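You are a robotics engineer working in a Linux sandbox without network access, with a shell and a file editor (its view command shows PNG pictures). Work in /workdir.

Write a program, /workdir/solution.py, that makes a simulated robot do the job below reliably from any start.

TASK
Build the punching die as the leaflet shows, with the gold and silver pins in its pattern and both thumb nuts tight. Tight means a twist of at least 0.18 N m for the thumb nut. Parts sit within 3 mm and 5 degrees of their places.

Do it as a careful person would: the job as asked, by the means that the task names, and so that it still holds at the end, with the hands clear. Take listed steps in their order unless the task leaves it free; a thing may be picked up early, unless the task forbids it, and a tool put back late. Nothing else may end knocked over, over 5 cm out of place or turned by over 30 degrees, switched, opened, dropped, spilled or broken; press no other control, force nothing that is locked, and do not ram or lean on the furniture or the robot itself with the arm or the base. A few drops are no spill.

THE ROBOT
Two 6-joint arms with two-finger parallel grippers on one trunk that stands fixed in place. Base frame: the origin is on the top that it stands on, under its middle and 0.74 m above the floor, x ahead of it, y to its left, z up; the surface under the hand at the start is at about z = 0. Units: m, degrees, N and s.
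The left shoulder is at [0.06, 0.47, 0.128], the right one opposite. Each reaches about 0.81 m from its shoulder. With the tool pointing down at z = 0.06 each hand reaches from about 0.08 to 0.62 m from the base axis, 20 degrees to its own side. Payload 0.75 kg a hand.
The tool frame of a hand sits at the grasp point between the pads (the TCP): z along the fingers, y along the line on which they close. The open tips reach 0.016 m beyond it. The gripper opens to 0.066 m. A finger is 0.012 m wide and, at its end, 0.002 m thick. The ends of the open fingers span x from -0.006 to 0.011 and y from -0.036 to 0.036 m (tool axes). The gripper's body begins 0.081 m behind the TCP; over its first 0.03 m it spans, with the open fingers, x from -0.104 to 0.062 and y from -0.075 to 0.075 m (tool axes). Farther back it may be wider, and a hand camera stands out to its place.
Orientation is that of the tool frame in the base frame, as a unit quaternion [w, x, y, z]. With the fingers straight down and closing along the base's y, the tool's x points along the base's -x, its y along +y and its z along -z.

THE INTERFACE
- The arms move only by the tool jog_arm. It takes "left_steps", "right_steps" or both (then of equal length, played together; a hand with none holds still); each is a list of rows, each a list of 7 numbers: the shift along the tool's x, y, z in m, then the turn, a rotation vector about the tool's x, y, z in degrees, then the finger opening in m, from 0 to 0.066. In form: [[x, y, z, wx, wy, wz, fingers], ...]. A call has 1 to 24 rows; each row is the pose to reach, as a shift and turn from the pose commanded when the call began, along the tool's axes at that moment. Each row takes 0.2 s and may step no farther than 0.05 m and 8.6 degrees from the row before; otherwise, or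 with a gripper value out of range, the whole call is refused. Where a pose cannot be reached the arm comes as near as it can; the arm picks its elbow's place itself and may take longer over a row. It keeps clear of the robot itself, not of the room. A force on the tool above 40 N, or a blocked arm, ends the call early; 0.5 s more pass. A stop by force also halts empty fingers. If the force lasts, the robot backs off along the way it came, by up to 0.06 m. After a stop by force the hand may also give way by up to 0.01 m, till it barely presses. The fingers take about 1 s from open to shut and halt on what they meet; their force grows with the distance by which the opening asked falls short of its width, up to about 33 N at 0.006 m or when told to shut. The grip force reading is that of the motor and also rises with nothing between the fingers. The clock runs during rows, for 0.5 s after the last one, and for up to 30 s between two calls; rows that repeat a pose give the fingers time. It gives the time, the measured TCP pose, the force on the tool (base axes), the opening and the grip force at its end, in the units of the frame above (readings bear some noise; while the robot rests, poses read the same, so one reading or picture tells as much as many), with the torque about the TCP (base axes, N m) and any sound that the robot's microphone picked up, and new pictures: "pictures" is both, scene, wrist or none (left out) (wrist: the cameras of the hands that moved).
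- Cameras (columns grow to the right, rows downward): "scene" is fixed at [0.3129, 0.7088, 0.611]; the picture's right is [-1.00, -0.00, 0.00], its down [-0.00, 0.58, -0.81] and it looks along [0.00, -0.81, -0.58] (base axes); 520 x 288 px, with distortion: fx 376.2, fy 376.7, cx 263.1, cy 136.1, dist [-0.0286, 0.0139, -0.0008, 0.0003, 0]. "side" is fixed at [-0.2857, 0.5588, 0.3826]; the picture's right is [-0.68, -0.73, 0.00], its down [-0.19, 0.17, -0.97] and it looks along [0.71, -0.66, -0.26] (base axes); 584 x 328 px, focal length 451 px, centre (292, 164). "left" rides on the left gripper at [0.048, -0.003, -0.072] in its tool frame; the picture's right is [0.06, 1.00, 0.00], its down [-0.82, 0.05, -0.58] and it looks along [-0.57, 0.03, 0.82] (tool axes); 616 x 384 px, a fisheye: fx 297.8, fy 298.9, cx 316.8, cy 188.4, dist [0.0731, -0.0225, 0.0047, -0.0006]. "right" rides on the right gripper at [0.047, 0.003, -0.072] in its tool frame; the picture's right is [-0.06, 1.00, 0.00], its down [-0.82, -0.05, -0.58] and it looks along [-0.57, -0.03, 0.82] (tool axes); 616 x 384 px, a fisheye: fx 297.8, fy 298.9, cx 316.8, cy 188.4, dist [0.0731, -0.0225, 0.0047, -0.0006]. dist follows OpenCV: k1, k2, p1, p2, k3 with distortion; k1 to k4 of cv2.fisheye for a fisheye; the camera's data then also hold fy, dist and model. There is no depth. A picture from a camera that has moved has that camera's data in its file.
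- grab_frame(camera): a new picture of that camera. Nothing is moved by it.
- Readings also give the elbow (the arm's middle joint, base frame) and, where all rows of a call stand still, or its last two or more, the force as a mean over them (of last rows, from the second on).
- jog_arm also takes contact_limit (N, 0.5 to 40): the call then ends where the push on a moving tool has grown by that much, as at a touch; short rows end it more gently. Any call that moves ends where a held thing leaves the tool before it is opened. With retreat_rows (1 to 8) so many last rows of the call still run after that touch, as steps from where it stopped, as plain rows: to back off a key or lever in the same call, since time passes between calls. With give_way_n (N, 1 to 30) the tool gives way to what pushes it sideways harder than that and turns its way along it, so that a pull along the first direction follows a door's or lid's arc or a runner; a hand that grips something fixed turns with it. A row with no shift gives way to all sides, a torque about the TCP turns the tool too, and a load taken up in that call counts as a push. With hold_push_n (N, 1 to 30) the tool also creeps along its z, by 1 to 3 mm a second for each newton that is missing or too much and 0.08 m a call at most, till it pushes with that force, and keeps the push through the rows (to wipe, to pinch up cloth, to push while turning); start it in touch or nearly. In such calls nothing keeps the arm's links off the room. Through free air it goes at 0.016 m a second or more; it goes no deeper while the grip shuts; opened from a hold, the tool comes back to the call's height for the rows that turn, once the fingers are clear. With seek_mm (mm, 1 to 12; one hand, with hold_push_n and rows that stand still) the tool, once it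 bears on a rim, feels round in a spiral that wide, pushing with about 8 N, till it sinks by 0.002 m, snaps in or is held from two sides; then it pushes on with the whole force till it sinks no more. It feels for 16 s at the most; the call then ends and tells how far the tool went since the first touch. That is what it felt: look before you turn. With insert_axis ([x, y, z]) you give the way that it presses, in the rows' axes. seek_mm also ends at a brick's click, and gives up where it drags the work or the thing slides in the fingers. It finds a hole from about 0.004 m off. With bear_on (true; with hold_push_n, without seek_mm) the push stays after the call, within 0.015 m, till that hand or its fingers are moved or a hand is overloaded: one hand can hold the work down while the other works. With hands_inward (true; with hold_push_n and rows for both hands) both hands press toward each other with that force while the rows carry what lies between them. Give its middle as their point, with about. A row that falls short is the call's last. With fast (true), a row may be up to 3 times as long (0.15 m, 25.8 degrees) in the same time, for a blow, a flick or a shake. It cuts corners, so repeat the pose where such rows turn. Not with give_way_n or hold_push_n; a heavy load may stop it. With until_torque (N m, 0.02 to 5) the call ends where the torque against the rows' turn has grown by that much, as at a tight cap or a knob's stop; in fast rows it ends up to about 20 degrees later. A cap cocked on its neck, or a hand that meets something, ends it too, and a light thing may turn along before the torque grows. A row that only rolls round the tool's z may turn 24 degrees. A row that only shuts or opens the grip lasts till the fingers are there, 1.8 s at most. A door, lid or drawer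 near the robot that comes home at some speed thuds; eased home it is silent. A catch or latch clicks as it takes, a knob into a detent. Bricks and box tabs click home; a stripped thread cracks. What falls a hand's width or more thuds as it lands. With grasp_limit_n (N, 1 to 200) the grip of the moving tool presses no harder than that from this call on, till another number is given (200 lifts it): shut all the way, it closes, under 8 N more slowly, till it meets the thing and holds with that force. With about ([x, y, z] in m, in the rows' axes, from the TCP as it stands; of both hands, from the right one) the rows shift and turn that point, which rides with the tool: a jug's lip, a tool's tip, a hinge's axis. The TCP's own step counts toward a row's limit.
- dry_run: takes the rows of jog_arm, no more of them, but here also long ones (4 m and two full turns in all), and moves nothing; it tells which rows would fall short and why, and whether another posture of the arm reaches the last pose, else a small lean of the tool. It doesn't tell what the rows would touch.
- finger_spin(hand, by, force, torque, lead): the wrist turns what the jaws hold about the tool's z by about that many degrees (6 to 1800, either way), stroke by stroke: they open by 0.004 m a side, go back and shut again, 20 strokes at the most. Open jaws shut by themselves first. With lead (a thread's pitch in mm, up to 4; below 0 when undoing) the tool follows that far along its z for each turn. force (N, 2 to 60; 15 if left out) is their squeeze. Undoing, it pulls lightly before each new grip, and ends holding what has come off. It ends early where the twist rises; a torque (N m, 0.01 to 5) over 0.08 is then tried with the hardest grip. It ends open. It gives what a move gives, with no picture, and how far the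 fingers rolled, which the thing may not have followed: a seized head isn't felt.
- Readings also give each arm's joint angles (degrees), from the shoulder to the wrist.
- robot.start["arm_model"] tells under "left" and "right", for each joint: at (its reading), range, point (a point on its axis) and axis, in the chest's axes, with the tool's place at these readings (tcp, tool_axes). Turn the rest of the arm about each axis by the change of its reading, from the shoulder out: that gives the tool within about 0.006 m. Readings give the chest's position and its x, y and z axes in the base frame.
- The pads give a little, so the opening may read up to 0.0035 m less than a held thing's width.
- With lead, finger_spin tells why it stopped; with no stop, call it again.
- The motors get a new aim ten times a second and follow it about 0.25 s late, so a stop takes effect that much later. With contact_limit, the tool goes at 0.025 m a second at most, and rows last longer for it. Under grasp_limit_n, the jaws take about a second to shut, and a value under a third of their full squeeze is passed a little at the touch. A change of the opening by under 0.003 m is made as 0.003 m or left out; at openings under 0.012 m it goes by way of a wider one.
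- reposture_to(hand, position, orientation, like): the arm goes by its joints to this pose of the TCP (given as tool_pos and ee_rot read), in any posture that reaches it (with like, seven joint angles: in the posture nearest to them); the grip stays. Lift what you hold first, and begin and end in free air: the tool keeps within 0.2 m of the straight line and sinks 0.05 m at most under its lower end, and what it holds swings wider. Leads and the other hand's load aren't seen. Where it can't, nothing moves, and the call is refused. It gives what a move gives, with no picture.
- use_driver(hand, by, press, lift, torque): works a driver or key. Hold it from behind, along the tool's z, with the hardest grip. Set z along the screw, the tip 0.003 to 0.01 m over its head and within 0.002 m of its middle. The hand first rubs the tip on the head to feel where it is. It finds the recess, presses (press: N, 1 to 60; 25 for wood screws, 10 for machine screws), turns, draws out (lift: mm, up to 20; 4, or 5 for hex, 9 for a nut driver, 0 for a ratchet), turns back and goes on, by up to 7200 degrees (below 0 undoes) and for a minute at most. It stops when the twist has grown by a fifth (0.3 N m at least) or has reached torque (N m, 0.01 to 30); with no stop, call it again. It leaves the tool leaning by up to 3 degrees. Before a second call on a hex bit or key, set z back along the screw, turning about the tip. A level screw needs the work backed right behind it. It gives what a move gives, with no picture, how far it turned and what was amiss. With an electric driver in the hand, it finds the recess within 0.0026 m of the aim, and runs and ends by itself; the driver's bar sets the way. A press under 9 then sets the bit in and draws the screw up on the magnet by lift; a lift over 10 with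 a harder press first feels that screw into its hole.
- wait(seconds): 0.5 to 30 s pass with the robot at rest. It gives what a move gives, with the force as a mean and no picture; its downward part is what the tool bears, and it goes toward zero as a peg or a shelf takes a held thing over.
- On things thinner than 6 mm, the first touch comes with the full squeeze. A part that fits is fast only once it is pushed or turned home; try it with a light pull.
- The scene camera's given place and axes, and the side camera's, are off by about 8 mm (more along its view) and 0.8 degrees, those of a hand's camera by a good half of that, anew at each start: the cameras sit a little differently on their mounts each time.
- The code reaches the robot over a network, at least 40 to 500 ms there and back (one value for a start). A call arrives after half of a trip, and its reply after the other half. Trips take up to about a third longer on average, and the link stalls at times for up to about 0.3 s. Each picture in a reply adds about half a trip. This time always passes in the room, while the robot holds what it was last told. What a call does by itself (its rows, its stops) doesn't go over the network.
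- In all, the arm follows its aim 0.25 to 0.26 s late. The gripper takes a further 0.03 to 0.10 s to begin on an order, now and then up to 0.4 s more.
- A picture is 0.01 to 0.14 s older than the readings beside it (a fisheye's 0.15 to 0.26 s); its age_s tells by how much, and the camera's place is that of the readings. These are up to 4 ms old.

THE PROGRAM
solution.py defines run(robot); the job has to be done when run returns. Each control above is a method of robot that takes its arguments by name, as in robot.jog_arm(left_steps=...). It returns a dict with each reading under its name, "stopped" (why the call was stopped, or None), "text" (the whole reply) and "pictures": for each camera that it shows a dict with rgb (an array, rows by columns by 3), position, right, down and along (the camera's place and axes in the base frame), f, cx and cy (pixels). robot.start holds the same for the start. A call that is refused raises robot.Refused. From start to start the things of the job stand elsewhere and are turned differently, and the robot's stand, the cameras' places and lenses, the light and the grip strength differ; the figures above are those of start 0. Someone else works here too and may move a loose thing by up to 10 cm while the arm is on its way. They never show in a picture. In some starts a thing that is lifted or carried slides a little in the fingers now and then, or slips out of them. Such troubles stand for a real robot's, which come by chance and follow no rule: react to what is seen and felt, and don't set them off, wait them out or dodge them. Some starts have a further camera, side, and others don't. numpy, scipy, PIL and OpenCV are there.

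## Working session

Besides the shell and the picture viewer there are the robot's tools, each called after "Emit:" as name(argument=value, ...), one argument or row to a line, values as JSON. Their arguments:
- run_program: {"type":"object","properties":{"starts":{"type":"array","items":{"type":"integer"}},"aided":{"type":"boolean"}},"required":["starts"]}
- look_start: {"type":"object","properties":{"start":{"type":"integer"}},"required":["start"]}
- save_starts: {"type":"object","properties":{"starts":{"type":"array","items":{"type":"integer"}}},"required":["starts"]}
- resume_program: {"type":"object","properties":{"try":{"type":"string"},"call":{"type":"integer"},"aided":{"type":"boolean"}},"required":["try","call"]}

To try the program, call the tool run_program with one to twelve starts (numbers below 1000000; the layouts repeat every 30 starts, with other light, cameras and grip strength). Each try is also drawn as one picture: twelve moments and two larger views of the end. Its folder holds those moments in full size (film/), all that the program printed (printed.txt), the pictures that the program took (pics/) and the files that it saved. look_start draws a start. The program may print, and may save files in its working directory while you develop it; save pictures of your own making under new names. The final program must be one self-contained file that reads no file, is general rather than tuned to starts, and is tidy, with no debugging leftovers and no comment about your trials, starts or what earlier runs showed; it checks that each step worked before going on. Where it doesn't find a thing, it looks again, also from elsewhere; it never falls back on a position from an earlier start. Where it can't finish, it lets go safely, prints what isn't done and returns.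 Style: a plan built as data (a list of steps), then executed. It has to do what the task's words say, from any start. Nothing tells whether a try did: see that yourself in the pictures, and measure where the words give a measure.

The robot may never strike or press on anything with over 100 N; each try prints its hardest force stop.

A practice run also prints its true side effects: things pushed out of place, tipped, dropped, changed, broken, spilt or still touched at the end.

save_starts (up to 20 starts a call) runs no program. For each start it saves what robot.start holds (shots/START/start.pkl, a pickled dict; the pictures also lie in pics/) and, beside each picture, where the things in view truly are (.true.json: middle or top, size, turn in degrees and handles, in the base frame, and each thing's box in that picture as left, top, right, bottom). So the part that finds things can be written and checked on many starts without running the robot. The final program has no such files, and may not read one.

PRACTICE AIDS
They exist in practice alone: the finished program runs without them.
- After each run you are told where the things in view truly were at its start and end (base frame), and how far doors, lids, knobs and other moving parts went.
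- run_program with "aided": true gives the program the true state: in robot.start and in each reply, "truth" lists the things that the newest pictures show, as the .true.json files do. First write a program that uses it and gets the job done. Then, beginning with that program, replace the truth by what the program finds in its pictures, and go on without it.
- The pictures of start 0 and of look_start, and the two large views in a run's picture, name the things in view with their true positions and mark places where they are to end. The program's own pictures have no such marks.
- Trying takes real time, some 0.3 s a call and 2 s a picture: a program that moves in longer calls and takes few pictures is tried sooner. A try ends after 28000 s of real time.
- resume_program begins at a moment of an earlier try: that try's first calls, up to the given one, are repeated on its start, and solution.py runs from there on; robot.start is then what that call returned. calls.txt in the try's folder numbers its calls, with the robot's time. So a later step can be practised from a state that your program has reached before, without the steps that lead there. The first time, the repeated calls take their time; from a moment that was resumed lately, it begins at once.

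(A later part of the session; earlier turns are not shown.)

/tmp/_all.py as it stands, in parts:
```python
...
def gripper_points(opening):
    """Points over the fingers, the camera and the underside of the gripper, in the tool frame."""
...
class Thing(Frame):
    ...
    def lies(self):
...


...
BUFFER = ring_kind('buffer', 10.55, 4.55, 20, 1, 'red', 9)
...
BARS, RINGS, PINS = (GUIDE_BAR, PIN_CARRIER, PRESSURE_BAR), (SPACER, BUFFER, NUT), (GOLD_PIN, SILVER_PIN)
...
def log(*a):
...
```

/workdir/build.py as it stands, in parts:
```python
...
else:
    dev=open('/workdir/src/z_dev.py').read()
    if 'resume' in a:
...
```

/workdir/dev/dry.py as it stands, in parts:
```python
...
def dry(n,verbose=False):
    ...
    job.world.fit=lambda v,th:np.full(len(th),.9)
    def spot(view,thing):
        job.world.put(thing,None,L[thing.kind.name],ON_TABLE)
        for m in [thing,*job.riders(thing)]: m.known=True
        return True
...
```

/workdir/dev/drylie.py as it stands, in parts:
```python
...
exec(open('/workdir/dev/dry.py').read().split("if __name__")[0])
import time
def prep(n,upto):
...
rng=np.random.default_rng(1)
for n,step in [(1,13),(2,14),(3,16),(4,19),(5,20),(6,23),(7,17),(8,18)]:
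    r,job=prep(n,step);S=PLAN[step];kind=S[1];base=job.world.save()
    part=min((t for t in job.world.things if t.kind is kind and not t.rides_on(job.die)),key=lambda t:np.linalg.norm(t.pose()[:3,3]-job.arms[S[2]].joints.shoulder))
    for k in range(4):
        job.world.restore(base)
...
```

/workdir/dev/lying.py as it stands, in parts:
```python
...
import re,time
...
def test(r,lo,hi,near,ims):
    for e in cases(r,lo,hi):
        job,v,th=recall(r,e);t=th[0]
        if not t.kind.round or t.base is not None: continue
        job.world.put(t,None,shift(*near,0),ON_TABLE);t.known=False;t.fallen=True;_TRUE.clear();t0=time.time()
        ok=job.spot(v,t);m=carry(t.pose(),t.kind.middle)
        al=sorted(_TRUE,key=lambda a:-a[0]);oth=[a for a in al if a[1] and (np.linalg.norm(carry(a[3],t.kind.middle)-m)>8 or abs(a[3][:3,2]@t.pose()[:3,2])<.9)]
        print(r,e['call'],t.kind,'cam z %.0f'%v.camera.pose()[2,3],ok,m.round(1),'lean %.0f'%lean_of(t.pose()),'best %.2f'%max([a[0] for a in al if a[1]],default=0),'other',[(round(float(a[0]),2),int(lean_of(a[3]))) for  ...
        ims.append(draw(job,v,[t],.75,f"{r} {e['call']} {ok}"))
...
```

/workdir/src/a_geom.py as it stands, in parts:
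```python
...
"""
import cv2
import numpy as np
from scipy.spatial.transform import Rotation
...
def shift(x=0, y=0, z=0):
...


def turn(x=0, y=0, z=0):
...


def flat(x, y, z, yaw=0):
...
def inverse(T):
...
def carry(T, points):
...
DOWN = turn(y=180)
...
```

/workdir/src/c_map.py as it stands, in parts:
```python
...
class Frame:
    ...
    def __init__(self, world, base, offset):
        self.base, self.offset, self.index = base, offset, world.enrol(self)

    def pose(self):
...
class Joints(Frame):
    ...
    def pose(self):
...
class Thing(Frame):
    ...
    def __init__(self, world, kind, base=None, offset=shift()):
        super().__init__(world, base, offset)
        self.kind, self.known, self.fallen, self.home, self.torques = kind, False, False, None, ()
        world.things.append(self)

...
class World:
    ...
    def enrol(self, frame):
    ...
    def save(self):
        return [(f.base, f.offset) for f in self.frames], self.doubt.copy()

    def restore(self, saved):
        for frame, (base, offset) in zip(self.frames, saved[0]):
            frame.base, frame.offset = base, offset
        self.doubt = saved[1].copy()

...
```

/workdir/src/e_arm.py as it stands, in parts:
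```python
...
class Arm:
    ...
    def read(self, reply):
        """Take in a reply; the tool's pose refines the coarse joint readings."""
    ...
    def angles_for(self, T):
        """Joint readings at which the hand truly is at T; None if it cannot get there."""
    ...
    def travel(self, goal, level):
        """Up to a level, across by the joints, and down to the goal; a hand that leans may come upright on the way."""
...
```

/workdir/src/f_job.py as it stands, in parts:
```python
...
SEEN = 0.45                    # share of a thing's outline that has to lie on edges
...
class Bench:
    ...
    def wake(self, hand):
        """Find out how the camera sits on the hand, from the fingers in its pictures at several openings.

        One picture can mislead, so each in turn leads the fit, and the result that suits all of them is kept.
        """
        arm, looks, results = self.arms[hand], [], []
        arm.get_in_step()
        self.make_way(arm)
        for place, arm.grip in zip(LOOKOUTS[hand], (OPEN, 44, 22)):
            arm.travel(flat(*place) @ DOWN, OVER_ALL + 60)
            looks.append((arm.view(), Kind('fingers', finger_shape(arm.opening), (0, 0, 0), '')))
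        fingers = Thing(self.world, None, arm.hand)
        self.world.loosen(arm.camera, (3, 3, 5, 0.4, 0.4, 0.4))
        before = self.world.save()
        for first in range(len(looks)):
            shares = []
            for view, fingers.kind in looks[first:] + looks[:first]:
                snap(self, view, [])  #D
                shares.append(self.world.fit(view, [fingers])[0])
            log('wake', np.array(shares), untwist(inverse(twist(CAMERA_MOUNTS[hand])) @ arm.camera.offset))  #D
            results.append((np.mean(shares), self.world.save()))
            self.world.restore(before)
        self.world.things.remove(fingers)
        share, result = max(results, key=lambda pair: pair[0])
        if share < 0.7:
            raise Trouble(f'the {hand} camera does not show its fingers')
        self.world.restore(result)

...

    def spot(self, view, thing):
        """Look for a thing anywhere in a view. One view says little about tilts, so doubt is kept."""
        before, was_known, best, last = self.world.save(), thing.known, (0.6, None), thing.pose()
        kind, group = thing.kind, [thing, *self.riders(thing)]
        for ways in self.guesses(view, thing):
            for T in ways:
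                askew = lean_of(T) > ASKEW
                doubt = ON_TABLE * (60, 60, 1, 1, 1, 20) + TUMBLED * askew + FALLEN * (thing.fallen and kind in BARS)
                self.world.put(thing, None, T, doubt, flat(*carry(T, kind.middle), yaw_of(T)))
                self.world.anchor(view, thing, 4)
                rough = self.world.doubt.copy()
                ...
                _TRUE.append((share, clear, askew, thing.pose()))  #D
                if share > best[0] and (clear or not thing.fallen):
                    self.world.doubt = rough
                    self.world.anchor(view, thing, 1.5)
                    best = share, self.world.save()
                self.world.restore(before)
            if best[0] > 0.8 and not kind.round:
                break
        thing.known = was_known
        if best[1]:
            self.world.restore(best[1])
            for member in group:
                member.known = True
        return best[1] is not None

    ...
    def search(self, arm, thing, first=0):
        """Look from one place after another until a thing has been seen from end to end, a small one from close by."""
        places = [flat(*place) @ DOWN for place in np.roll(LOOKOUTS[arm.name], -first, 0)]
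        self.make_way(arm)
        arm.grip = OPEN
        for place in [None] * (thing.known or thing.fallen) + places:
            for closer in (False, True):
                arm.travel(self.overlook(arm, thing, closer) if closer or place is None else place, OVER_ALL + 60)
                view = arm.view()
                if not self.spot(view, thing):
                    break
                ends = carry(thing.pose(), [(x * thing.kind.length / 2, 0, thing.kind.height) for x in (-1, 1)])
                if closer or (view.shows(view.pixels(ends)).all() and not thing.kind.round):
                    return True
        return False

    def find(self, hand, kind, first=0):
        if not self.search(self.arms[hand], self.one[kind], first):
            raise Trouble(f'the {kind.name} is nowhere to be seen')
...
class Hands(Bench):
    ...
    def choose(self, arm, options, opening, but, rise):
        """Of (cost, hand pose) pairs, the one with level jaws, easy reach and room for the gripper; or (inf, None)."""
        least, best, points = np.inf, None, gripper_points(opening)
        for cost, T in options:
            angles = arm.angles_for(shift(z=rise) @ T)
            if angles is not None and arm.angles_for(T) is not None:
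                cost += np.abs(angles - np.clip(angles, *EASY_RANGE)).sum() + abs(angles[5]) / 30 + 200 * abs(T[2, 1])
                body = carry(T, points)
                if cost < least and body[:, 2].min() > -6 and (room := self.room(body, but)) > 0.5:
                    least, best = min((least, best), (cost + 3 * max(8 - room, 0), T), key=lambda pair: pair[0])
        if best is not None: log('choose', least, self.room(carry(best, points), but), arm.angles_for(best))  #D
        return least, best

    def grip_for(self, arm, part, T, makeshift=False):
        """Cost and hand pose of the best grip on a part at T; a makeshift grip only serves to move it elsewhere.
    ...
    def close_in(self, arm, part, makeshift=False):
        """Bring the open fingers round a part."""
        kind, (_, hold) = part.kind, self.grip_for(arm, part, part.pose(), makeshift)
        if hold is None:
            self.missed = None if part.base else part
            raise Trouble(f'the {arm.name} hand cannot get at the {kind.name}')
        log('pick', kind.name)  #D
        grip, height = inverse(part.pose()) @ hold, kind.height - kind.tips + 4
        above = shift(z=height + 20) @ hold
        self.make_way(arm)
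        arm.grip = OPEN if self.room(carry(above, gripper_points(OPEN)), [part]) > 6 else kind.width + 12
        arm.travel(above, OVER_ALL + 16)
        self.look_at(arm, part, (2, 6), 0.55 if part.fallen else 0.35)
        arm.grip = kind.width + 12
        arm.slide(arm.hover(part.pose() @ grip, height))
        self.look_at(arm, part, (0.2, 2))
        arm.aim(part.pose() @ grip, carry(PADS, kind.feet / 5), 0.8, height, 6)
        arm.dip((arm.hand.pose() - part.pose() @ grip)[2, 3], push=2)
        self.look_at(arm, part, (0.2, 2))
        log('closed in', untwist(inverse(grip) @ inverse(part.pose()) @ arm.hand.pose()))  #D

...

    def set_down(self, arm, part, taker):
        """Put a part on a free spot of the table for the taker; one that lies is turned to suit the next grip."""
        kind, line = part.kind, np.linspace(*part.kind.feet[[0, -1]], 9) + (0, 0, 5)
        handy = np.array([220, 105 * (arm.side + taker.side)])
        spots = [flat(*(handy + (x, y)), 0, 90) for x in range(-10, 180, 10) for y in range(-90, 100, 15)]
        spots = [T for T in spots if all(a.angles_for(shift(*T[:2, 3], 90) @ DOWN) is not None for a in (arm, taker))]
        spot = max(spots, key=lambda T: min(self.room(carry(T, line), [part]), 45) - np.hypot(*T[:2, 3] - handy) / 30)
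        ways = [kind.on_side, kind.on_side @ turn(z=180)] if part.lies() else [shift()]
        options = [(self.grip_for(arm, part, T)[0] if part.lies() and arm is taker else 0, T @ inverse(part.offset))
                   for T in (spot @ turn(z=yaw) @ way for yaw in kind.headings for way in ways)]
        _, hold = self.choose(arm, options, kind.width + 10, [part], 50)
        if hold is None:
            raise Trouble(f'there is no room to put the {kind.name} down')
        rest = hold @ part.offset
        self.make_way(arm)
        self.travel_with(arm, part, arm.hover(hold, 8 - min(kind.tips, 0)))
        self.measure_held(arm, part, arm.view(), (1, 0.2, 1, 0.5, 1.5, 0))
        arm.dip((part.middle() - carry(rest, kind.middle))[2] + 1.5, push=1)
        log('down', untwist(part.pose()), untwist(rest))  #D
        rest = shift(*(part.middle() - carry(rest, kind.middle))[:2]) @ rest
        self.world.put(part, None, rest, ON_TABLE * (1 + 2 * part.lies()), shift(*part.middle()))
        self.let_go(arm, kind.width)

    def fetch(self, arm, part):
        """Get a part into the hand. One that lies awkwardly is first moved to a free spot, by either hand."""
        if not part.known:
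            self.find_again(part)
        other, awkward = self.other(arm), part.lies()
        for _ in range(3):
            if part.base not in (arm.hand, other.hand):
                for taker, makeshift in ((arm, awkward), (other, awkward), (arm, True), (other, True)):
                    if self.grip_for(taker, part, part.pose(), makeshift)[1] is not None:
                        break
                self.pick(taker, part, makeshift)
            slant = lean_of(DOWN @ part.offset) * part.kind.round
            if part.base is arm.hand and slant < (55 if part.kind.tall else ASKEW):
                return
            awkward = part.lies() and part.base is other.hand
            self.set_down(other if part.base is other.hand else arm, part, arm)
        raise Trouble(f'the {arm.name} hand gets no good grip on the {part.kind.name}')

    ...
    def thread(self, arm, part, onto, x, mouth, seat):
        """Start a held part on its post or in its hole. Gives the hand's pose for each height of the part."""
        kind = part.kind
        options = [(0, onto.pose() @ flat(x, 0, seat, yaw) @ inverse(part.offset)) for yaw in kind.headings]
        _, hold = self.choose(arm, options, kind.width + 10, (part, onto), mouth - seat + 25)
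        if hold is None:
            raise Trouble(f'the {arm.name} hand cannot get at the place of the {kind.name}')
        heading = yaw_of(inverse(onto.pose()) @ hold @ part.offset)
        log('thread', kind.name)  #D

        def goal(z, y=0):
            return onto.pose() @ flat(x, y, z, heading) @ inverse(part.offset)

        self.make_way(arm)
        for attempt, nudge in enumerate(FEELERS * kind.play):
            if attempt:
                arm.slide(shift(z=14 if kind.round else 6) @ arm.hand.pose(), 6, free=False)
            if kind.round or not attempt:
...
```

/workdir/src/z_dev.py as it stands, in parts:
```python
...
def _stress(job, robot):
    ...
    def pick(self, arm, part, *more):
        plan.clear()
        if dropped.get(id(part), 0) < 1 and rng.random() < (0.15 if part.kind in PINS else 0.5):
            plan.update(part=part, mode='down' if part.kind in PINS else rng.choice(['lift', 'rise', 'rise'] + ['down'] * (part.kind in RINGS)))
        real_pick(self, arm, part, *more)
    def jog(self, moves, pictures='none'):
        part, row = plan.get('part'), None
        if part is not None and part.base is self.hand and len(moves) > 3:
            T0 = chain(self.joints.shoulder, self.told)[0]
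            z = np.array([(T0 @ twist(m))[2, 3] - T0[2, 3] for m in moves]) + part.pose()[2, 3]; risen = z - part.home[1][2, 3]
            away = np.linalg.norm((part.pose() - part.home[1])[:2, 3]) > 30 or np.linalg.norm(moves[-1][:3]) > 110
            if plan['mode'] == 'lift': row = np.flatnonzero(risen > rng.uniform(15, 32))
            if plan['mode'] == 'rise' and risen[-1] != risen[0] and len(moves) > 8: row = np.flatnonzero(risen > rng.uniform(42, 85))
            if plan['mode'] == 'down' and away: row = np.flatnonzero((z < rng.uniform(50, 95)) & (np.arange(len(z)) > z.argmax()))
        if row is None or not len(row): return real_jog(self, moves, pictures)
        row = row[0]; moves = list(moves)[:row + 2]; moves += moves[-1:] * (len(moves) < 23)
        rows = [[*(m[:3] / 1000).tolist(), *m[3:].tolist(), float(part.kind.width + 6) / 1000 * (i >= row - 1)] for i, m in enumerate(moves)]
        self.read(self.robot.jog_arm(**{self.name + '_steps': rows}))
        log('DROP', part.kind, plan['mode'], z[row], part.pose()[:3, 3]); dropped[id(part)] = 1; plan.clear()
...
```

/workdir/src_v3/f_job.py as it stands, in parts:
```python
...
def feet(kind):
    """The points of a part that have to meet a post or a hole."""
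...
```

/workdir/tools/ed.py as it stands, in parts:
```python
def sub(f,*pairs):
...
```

View /workdir/runs/041_start213/film.png

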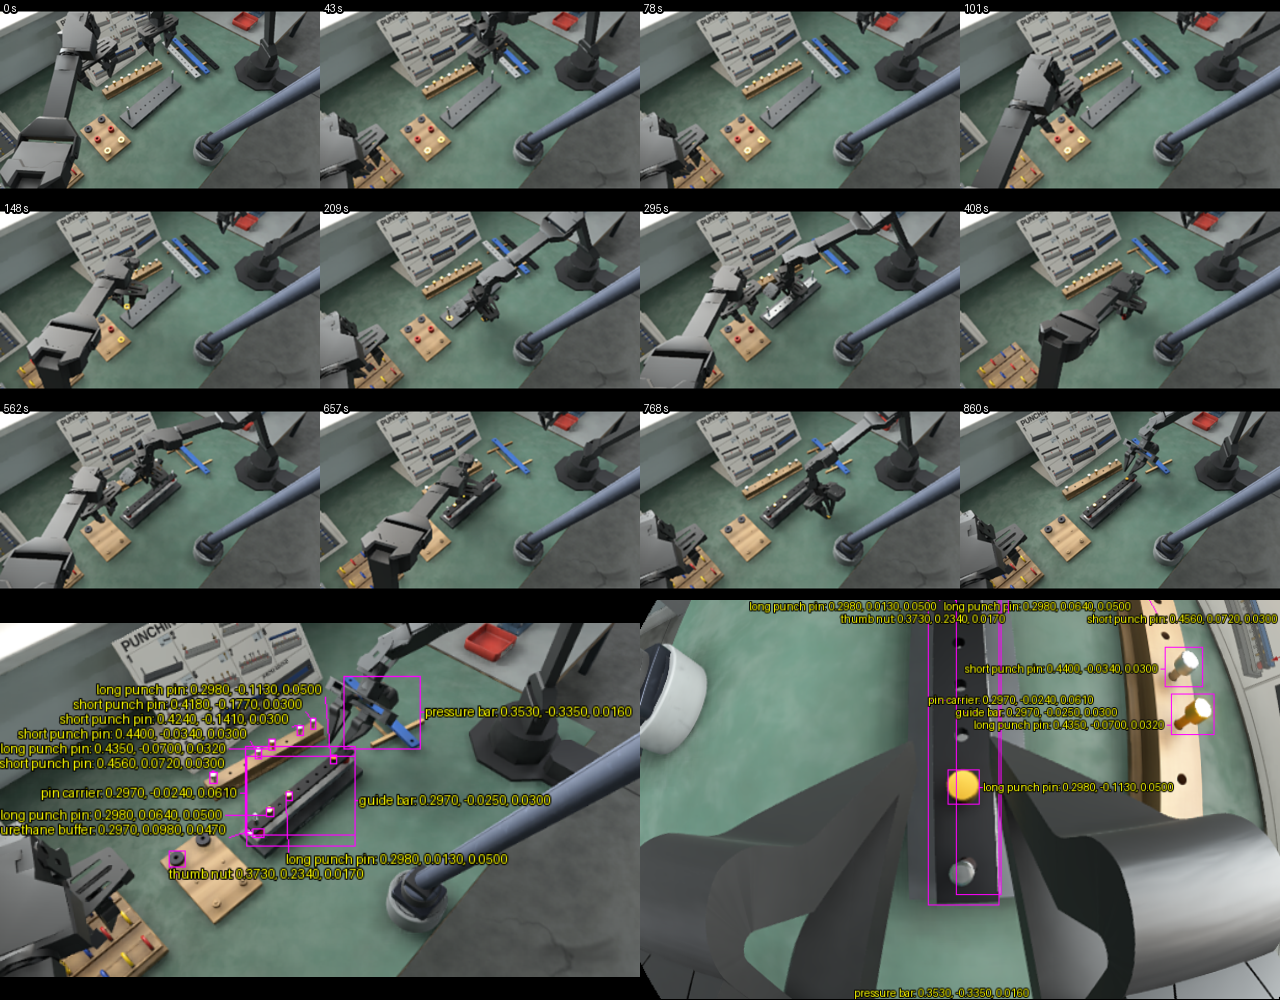

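```bash
cd /workdir && python3 dev/lying.py "[('41/213',436,448,(234,-114))]"
```

```text
41/213 437 gold pin cam z 331 False [ 234.  -114.    25.5] lean 0 best 0.57 other [(0.57, 0), (0.5, 88)] 10 fits 1.9s
41/213 439 gold pin cam z 358 False [ 234.  -114.    25.5] lean 0 best 0.44 other [(0.44, 84), (0.37, 84)] 8 fits 1.6s
41/213 442 gold pin cam z 360 False [ 234.  -114.    25.5] lean 0 best 0.55 other [(0.55, 87), (0.49, 86)] 7 fits 1.9s
41/213 444 gold pin cam z 317 False [ 234.  -114.    25.5] lean 0 best 0.42 other [(0.42, 85), (0.41, 87)] 10 fits 1.6s
41/213 446 gold pin cam z 338 True [137.5 -74.9  25.5] lean 0 best 0.66 other [(0.54, 0), (0.42, 81)] 10 fits 1.8s
41/213 448 gold pin cam z 183 True [160.2 -70.8   6.5] lean 82 best 0.67 other [(0.37, 0), (0.3, 0)] 9 fits 1.4s
```

View /workdir/v/m1.png

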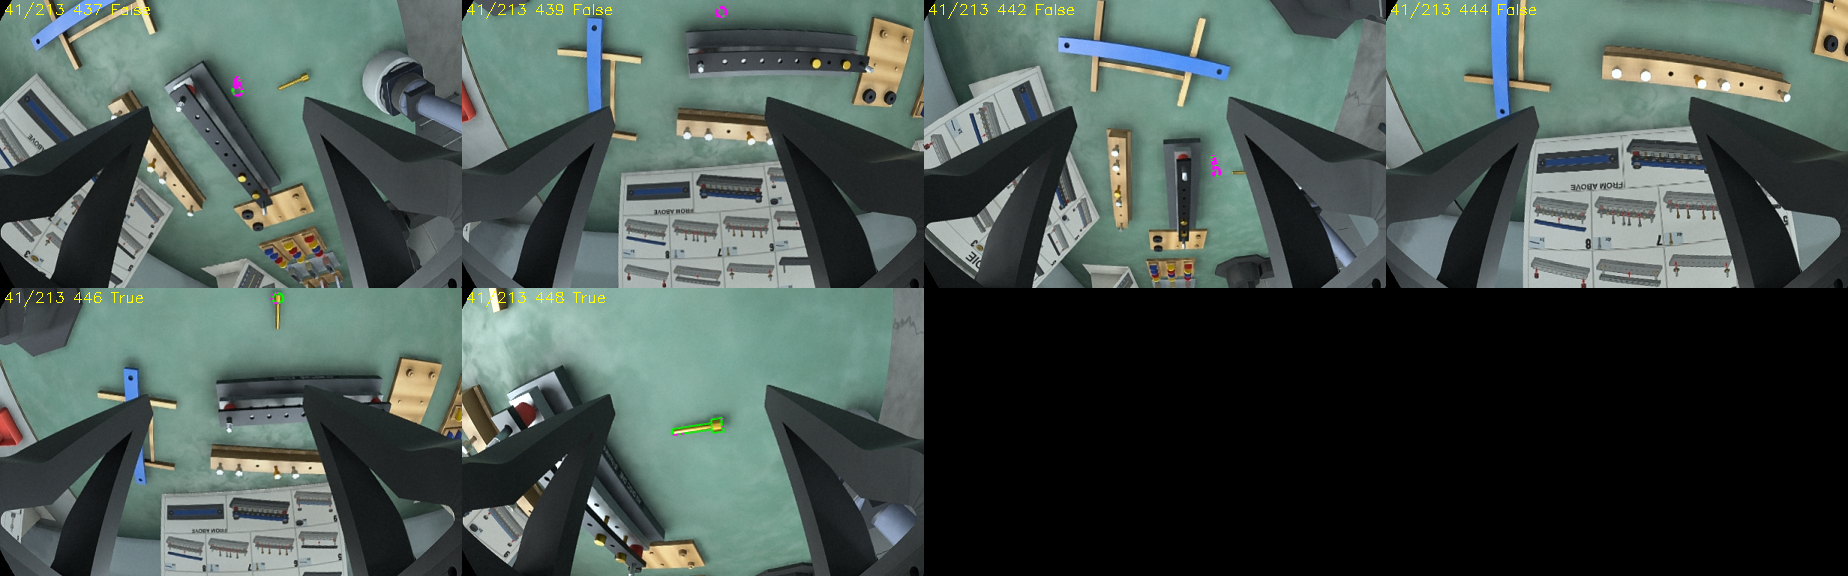

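```bash
cd /workdir && python3 - <<'E'
import sys;sys.path.insert(0,'tools')
from ed import sub
sub('c_map.py',"self.base, self.offset, self.index = base, offset, world.enrol(self)","self.base, self.offset, self.known, self.index = base, offset, False, world.enrol(self)",
"self.kind, self.known, self.fallen, self.home, self.torques = kind, False, False, None, ()","self.kind, self.fallen, self.home, self.torques = kind, False, None, ()",
"return [(f.base, f.offset) for f in self.frames], self.doubt.copy()","return [(f.base, f.offset, f.known) for f in self.frames], self.doubt.copy()",
'''        for frame, (base, offset) in zip(self.frames, saved[0]):
            frame.base, frame.offset = base, offset
''','''        for frame, state in zip(self.frames, saved[0]):
            frame.base, frame.offset, frame.known = state
''')
sub('f_job.py',"    def spot(self, view, thing):","    def spot(self, view, thing, need):",
"before, was_known, best, last = self.world.save(), thing.known, (0.6, None), thing.pose()","before, best, last = self.world.save(), (need, None), thing.pose()",
"        thing.known = was_known\n","",
'''            for closer in (False, True):
                arm.travel(''','''            before = self.world.save()
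            for closer in (False, True):
                arm.travel(''',
"if not self.spot(view, thing):","if not self.spot(view, thing, SEEN if thing.kind.round and not closer else 0.6):",
'''                    return True
        return False

    def find(''','''                    return True
            self.world.restore(before)
        return False

    def find(''',
"handy = np.array([220, 105 * (arm.side + taker.side)])","handy = np.array([220, 90 * (arm.side + taker.side)])",
"for x in range(-10, 180, 10) for y in range(-90, 100, 15)]","for x in range(-30, 180, 10) for y in range(-90, 100, 15)]")
E
sed -i 's/def spot(view,thing):/def spot(view,thing,need):/' dev/dry.py; sed -i 's/ok=job.spot(v,t)/ok=job.spot(v,t,.45 if v.camera.pose()[2,3]>250 else .6)/' dev/lying.py
for s in 215 216 217 218 219; do echo == $s; grep "DROP\|found again" runs/040_start$s/log.txt | cut -c1-110; done; grep -n "STEP 1[34]" runs/040_start217/log.txt | cut -c1-60
```

```text
== 215
[95] DROP spacer rise 101.04 [371.73 211.5  111.91]
[249] DROP buffer rise 99.16 [427.74 193.07 107.28]
[422] DROP gold pin down 50.71 [ 232.91 -110.71   86.63]
[430] found again gold pin [ 182.48 -121.5    -0.     -0.      0.      0.41]
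[447] found again gold pin [ 182.24 -115.46    0.      0.     -0.      0.11]
[464] found again gold pin [ 181.85 -115.31   -0.     -0.     -0.      0.1 ]
[472] found again gold pin [ 190.03 -130.27   -0.      0.      0.     -0.02]
[489] found again gold pin [ 181.93 -114.93   -0.     -0.     -0.     -0.18]
== 216
[66] DROP spacer lift 46.01 [370.01 294.3   46.71]
[133] DROP spacer rise 66.41 [209.58  -0.76  85.78]
[144] found again spacer [210.85  -0.83   0.    -0.     0.    -0.01]
[238] DROP buffer rise 65.8 [423.57 266.91  84.39]
[304] DROP buffer rise 73.94 [213.39   5.79  94.06]
[328] found again buffer [299.37 112.98  18.    -0.    -0.    -3.04]
[350] found again buffer [290.12 124.49   0.    -0.     0.     5.01]
[371] found again buffer [299.24 113.71  18.    -0.    -0.    -1.79]
[392] found again buffer [298.34 123.23   0.    -0.     0.     1.32]
[410] found again buffer [297.21 111.72  18.    -0.    -0.     1.39]
== 217
[122] DROP spacer rise 60.76 [212.    -3.36  79.88]
[130] found again spacer [214.07  -3.41  -0.    -0.     0.     0.1 ]
[222] DROP buffer rise 86.29 [468.28 203.7  101.26]
[246] found again buffer [473.13 186.91  10.    -0.     0.    -0.33]
[255] found again buffer [473.56 186.48  10.    -0.     0.    -0.15]
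[380] DROP buffer down 65.38 [211.21  -0.6   71.72]
[390] found again buffer [218.56  -1.68  -0.     0.     0.    -0.02]
[657] DROP silver pin down 56.16 [238.07  36.57  86.64]
[665] found again silver pin [241.69  36.48   0.    -0.    -0.     0.09]
[703] DROP silver pin down 68.17 [301.59 -15.49  68.46]
[717] found again silver pin [282.04 -15.33  18.    -0.     0.     0.25]
[872] DROP thumb nut lift 32.63 [209.85  -1.99  29.87]
[882] found again thumb nut [211.8   -1.28  -0.    -0.     0.     0.34]
[905] found again thumb nut [234.7  -30.04  -0.     0.    -0.    -0.04]
== 218
[94] DROP spacer rise 82.2 [386.07 193.48 100.85]
[232] DROP buffer down 82.32 [209.94  -1.11  91.79]
[242] found again buffer [138.63   7.59  -0.     0.     0.    -0.21]
[308] DROP pin carrier lift 41.03 [ 430.48 -347.81   43.54]
[316] found again pin carrier [ 430.38 -350.98   10.38    2.78    0.48   10.64]
[419] DROP gold pin down 70.46 [ 229.69 -113.79   85.54]
[427] found again gold pin [ 170.55 -137.06   -0.      0.      0.     -0.12]
[435] found again gold pin [ 178.58 -152.51    0.      0.     -0.      0.46]
[452] found again gold pin [ 170.95 -135.17   -0.      0.     -0.     -0.15]
[460] found again gold pin [ 178.5  -152.25   -0.      0.     -0.      0.49]
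[468] found again gold pin [ 178.97 -155.06   -0.      0.     -0.      0.37]
== 219
[63] DROP spacer lift 45.33 [222.55 255.14  49.24]
[101] DROP spacer lift 35.99 [222.36 196.26  38.49]
[173] DROP guide bar rise 74.26 [ 276.29 -280.61   93.56]
[181] found again guide bar [ 277.65 -281.11   11.91    0.89   -0.08   12.26]
[306] DROP pin carrier lift 41.83 [ 300.4  -385.1    48.93]
[314] found again pin carrier [ 298.72 -387.38   11.57    3.66    0.21   12.34]
[367] DROP gold pin down 56.4 [232.36  62.05  78.16]
[375] found again gold pin [233.44  59.47   0.    -0.    -0.    -0.17]
[541] DROP silver pin down 67.68 [296.1  -39.64  65.48]
268:[209] STEP 13 mount buffer left die 121.9 92 37 t 374.1 
484:[370] STEP 14 mount buffer right die -121.9 92 37 t 633.
```

```bash
cd /workdir && python3 - <<'E'
p='src/f_job.py';s=open(p).read()
a=s.index("    def set_down(");b=s.index("        _, hold = self.choose(arm, options, kind.width + 10, [part], 50)")
s=s[:a]+'''    def set_down(self, arm, part, taker):
        """Put a part on a free spot of the table, turned so that the taker can get a good grip on it."""
        kind, handy, spots, options = part.kind, 90 * (arm.side + taker.side), [], []
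        line = np.linspace(*kind.feet[[0, -1]], 9) + (0, 0, 5)
        for x, y in product(range(190, 400, 20), range(handy - 90, handy + 100, 30)):
            if all(a.angles_for(shift(x, y, 90) @ DOWN) is not None for a in (arm, taker)):
                room = self.room(carry(flat(x, y, 0, 90), line), [part])
                spots.append((max(45 - room, 0) + np.hypot(x - 220, y - handy) / 30, x, y))
        ways = [kind.on_side, kind.on_side @ turn(z=180)] if part.lies() else [shift()]
        for (cost, x, y), yaw, way in product(sorted(spots)[:8], kind.headings, ways):
            rest = flat(x, y, 0, 90 + yaw) @ way
            cost += self.grip_for(taker, part, rest, part.lies() and arm is not taker)[0]
            options.append((cost, rest @ inverse(part.offset)))
'''+s[b:]
open(p,'w').write(s)
import sys;sys.path.insert(0,'tools')
from ed import sub
sub('a_geom.py',"import cv2\n","from itertools import product\n\nimport cv2\n")
sub('f_job.py',"        if best is not None: log('choose', least, self.room(carry(best, points), but), arm.angles_for(best))  #D\n","",
"        log('pick', kind.name)  #D\n","        log('pick', kind.name, arm.name, 'makeshift' * bool(makeshift), _, arm.angles_for(hold).round(), self.room(carry(hold, gripper_points(kind.width + 12)), (part, part.base)))  #D\n",
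"        log('thread', kind.name)  #D\n","        log('thread', kind.name, arm.name, _, arm.angles_for(hold).round(), self.room(carry(hold, gripper_points(kind.width + 10)), (part, onto)))  #D\n")
p='dev/drylie.py';s=open(p).read()
import re
a=s.index("        cs=[");b=s.index("        dn=")
s=s[:a]+"        cs=[re.sub(r'\\.\\d*','',l.split('left' if 'left' in l else 'right')[1]).replace('  ',' ') for l in _LINES if l.startswith(('pick','thread'))]\n"+s[b:]
s=s.replace("import time","import time,re").replace("[(1,13),(2,14),(3,16),(4,19),(5,20),(6,23),(7,17),(8,18)]","[(9,13),(9,16),(3,17),(19,23),(11,14),(12,18),(13,22),(14,21)]").replace("range(4)","range(3)")
open(p,'w').write(s)
p='dev/dry.py';s=open(p).read()
a=s.index("        cs=[")
s=s[:a]+"        cs=[(round(float(l.split()[-1]),1),l[:20]) for l in _LINES if l.startswith(('pick','thread'))]\n        print(n,res,r.count,r.pics,round(r.t),sorted(cs)[:2],[l[6:22] for l in _LINES if l.startswith('down')])\n"
open(p,'w').write(s)
E
(time python3 dev/drylie.py) > /tmp/a.txt 2>&1 & (time python3 dev/dry.py 0 1 2 3 4 5 6 7 8 9) 2>&1; wait; cat /tmp/a.txt
```

```text
0 ok 709 199 1304 [(6.4, 'thread pressure bar '), (8.3, 'pick thumb nut right')] ['209.88   0.35  -', '209.89   0.35  -', '209.88   0.37  -']
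1 ok 713 199 1304 [(6.5, 'thread pressure bar '), (8.9, 'thread silver pin le')] ['209.9    0.36  -', '209.89   0.36  -', '209.89   0.37  -']
2 ok 711 200 1304 [(6.5, 'thread pressure bar '), (8.4, 'thread silver pin le')] ['209.89   0.35  -', '209.89   0.36  -', '209.88   0.37  -']
3 ok 707 198 1296 [(6.4, 'thread pressure bar '), (8.4, 'thread silver pin le')] ['229.9  -29.66  -', '229.89   0.35  -', '229.89 -29.66  -']
4 ok 710 199 1302 [(6.4, 'thread pressure bar '), (8.4, 'thread silver pin le')] ['209.9  -29.66  -', '209.9  -29.66  -', '209.91 -59.67  -']
5 ok 712 199 1320 [(6.5, 'thread pressure bar '), (8.4, 'thread silver pin le')] ['209.88   0.35  -', '209.89   0.35  -', '209.89   0.37  -']
6 ok 711 200 1300 [(6.4, 'thread pressure bar '), (8.4, 'thread silver pin le')] ['229.85  30.36  -', '229.85  30.36  -', '229.85  30.37  -']
7 ok 709 198 1308 [(6.4, 'thread pressure bar '), (8.4, 'thread silver pin le')] ['209.89   0.35  -', '209.89   0.36  -', '209.88   0.37  -']
8 ok 708 199 1310 [(6.4, 'thread pressure bar '), (8.4, 'thread silver pin le')] ['209.86  60.39  -', '209.86  60.39  -', '189.91 -29.64  -']
9 ok 707 199 1286 [(6.5, 'thread pressure bar '), (8.9, 'thread silver pin le')] ['209.88   0.35  -', '209.89   0.35  -', '209.87   0.36  -']

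real	4m1.757s
user	3m57.709s
sys	0m0.198s
9 buffer left [465. -75.] ok ['187.16  80.72  '] [' 29 [-54 12 134 -87 33 127] 8', ' 4 [-41 42 71 -34 98 -47] 7'] 4.2s
9 buffer left [430. -36.] ok ['187.23  80.72  '] [' 29 [-54 12 134 -87 33 127] 8', ' 4 [-41 42 71 -34 98 -47] 7'] 4.2s
9 buffer left [198. 101.] ok ['207.26 110.77  '] [' 26 [-47 10 136 -83 37 129] 9', ' 4 [-41 42 71 -34 98 -47] 7'] 4.2s
9 gold pin left [469.  90.] ok ['203.19  96.02  '] [' 23 [-46  8 136 -73 35 121] 9', ' 4 [-45 13 116 -64 37 -81] 7'] 3.9s
9 gold pin left [201.  11.] ok ['203.19  96.02  '] [' 23 [-46  8 136 -73 35 121] 9', ' 4 [-45 13 116 -64 37 -81] 7'] 3.9s
9 gold pin left [208.  57.] ok ['197.05  98.56  '] [' 25 [-43 13 128 -60 46 123] 7', ' 4 [-45 13 116 -64 37 -81] 7'] 3.9s
3 gold pin left [ 245. -167.] ok ['189.52 295.72  '] [' 51 [ -70  22 113  13  83 -166] 15', ' 3 [-49 25 96 -56 45 -88] 9'] 3.6s
3 gold pin left [440. 151.] ok ['223.2   65.96  '] [' 23 [-48 13 129 -70 35 116] 16', ' 3 [-49 25 96 -56 45 -88] 9'] 3.6s
3 gold pin left [252.  56.] ok ['176.91 248.86  '] [' 24 [-17  0 148 -50 54 142] 22', ' 3 [-49 25 96 -56 45 -88] 9'] 3.9s
19 silver pin left [197.  69.] ok ['167.16 174.43  '] [' 24 [-42 21 114 -34 72 142] 10', ' 22 [-48 29 90 -53 57 -81] 1'] 3.7s
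19 silver pin left [430. 154.] ok ['167.16 174.43  '] [' 24 [-42 21 114 -34 72 142] 10', ' 22 [-48 29 90 -53 57 -81] 1'] 3.9s
19 silver pin left [238. -50.] ok ['203.47 157.94  '] [' 23 [-37  3 145 -71 39 128] 14', ' 22 [-48 29 90 -53 57 -81] 1'] 3.8s
11 buffer right [192. -95.] ok [' 207.24 -170.85'] [' 26 [ 37  5 145  79  42 -135] 33', ' 4 [38 38 79 32 96 43] 7'] 4.4s
11 buffer right [221.  53.] ok [' 201.08 -175.46'] [' 26 [ 37  20 120  44  69 -140] 8', ' 4 [38 38 79 32 96 43] 7'] 4.4s
11 buffer right [ 479. -103.] ok [' 201.08 -175.46'] [' 26 [ 37  20 120  44  69 -140] 8', ' 4 [38 38 79 32 96 43] 7'] 4.4s
12 gold pin right [211. -97.] ok [' 203.09 -156.1 '] [' 23 [ 36  3 145  71  39 -128] 28', ' 4 [ 41  8 123 66 37 77] 7'] 4.0s
12 gold pin right [360. 136.] ok [' 215.25  -29.63', ' 203.09 -156.1 '] [' 23 [ 36  3 145  71  39 -128] 28', ' 4 [ 41  8 123 66 37 77] 7'] 16.1s
12 gold pin right [ 222. -119.] ok [' 187.73 -167.8 '] [' 24 [ 37  19 119  40  67 -138] 8', ' 4 [ 41  8 123 66 37 77] 7'] 4.0s
13 silver pin left [410.  39.] ok ['207.13 174.36  '] [' 24 [-38 26 107 -32 77 143] 19', ' 14 [-51 17 109 -61 28 -95] 5'] 4.0s
13 silver pin left [390.   0.] ok ['203.62 158.01  '] [' 23 [-37  3 145 -71 39 128] 32', ' 14 [-51 17 109 -61 28 -95] 5'] 3.9s
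13 silver pin left [413.  10.] ok ['207.1  174.36  '] [' 24 [-38 26 107 -32 77 143] 19', ' 14 [-51 17 109 -61 28 -95] 5'] 3.8s
14 silver pin right [470. -39.] the left hand cannot get at the silver pin['fetch', 'pick', 'close_in'] [] [] 0.2s
14 silver pin right [244. -43.] ok [' 173.07 -194.02'] [' 24 [ 32  9 135  48  57 -137] 9', ' 20 [44 44 63 40 96 60] 1'] 4.0s
14 silver pin right [248. 195.] ok ['203.94  22.91  ', ' 203.62 -158.01'] [' 23 [ 37  3 145  71  39 -128] 9', ' 20 [44 44 63 40 96 60] 1'] 16.0s

real	3m34.665s
user	3m32.676s
sys	0m0.146s
```

```bash
cd /workdir && python3 - <<'E'
import sys;sys.path.insert(0,'tools')
from ed import sub
sub('z_dev.py',"rng.random() < (0.15 if part.kind in PINS else 0.5)","rng.random() < (0.3 if part.kind in PINS else 0.8 if part.kind is BUFFER else 0.3)",
"(np.arange(len(z)) > z.argmax()))","(np.arange(len(z)) > z.argmax()) & (part.kind not in PINS or z.max() > 105))",
"rng.uniform(50, 95)","rng.uniform(88 if part.kind in PINS else 50, 100)")
E
./build.py stress upto 24
```

```text
(no output)
```

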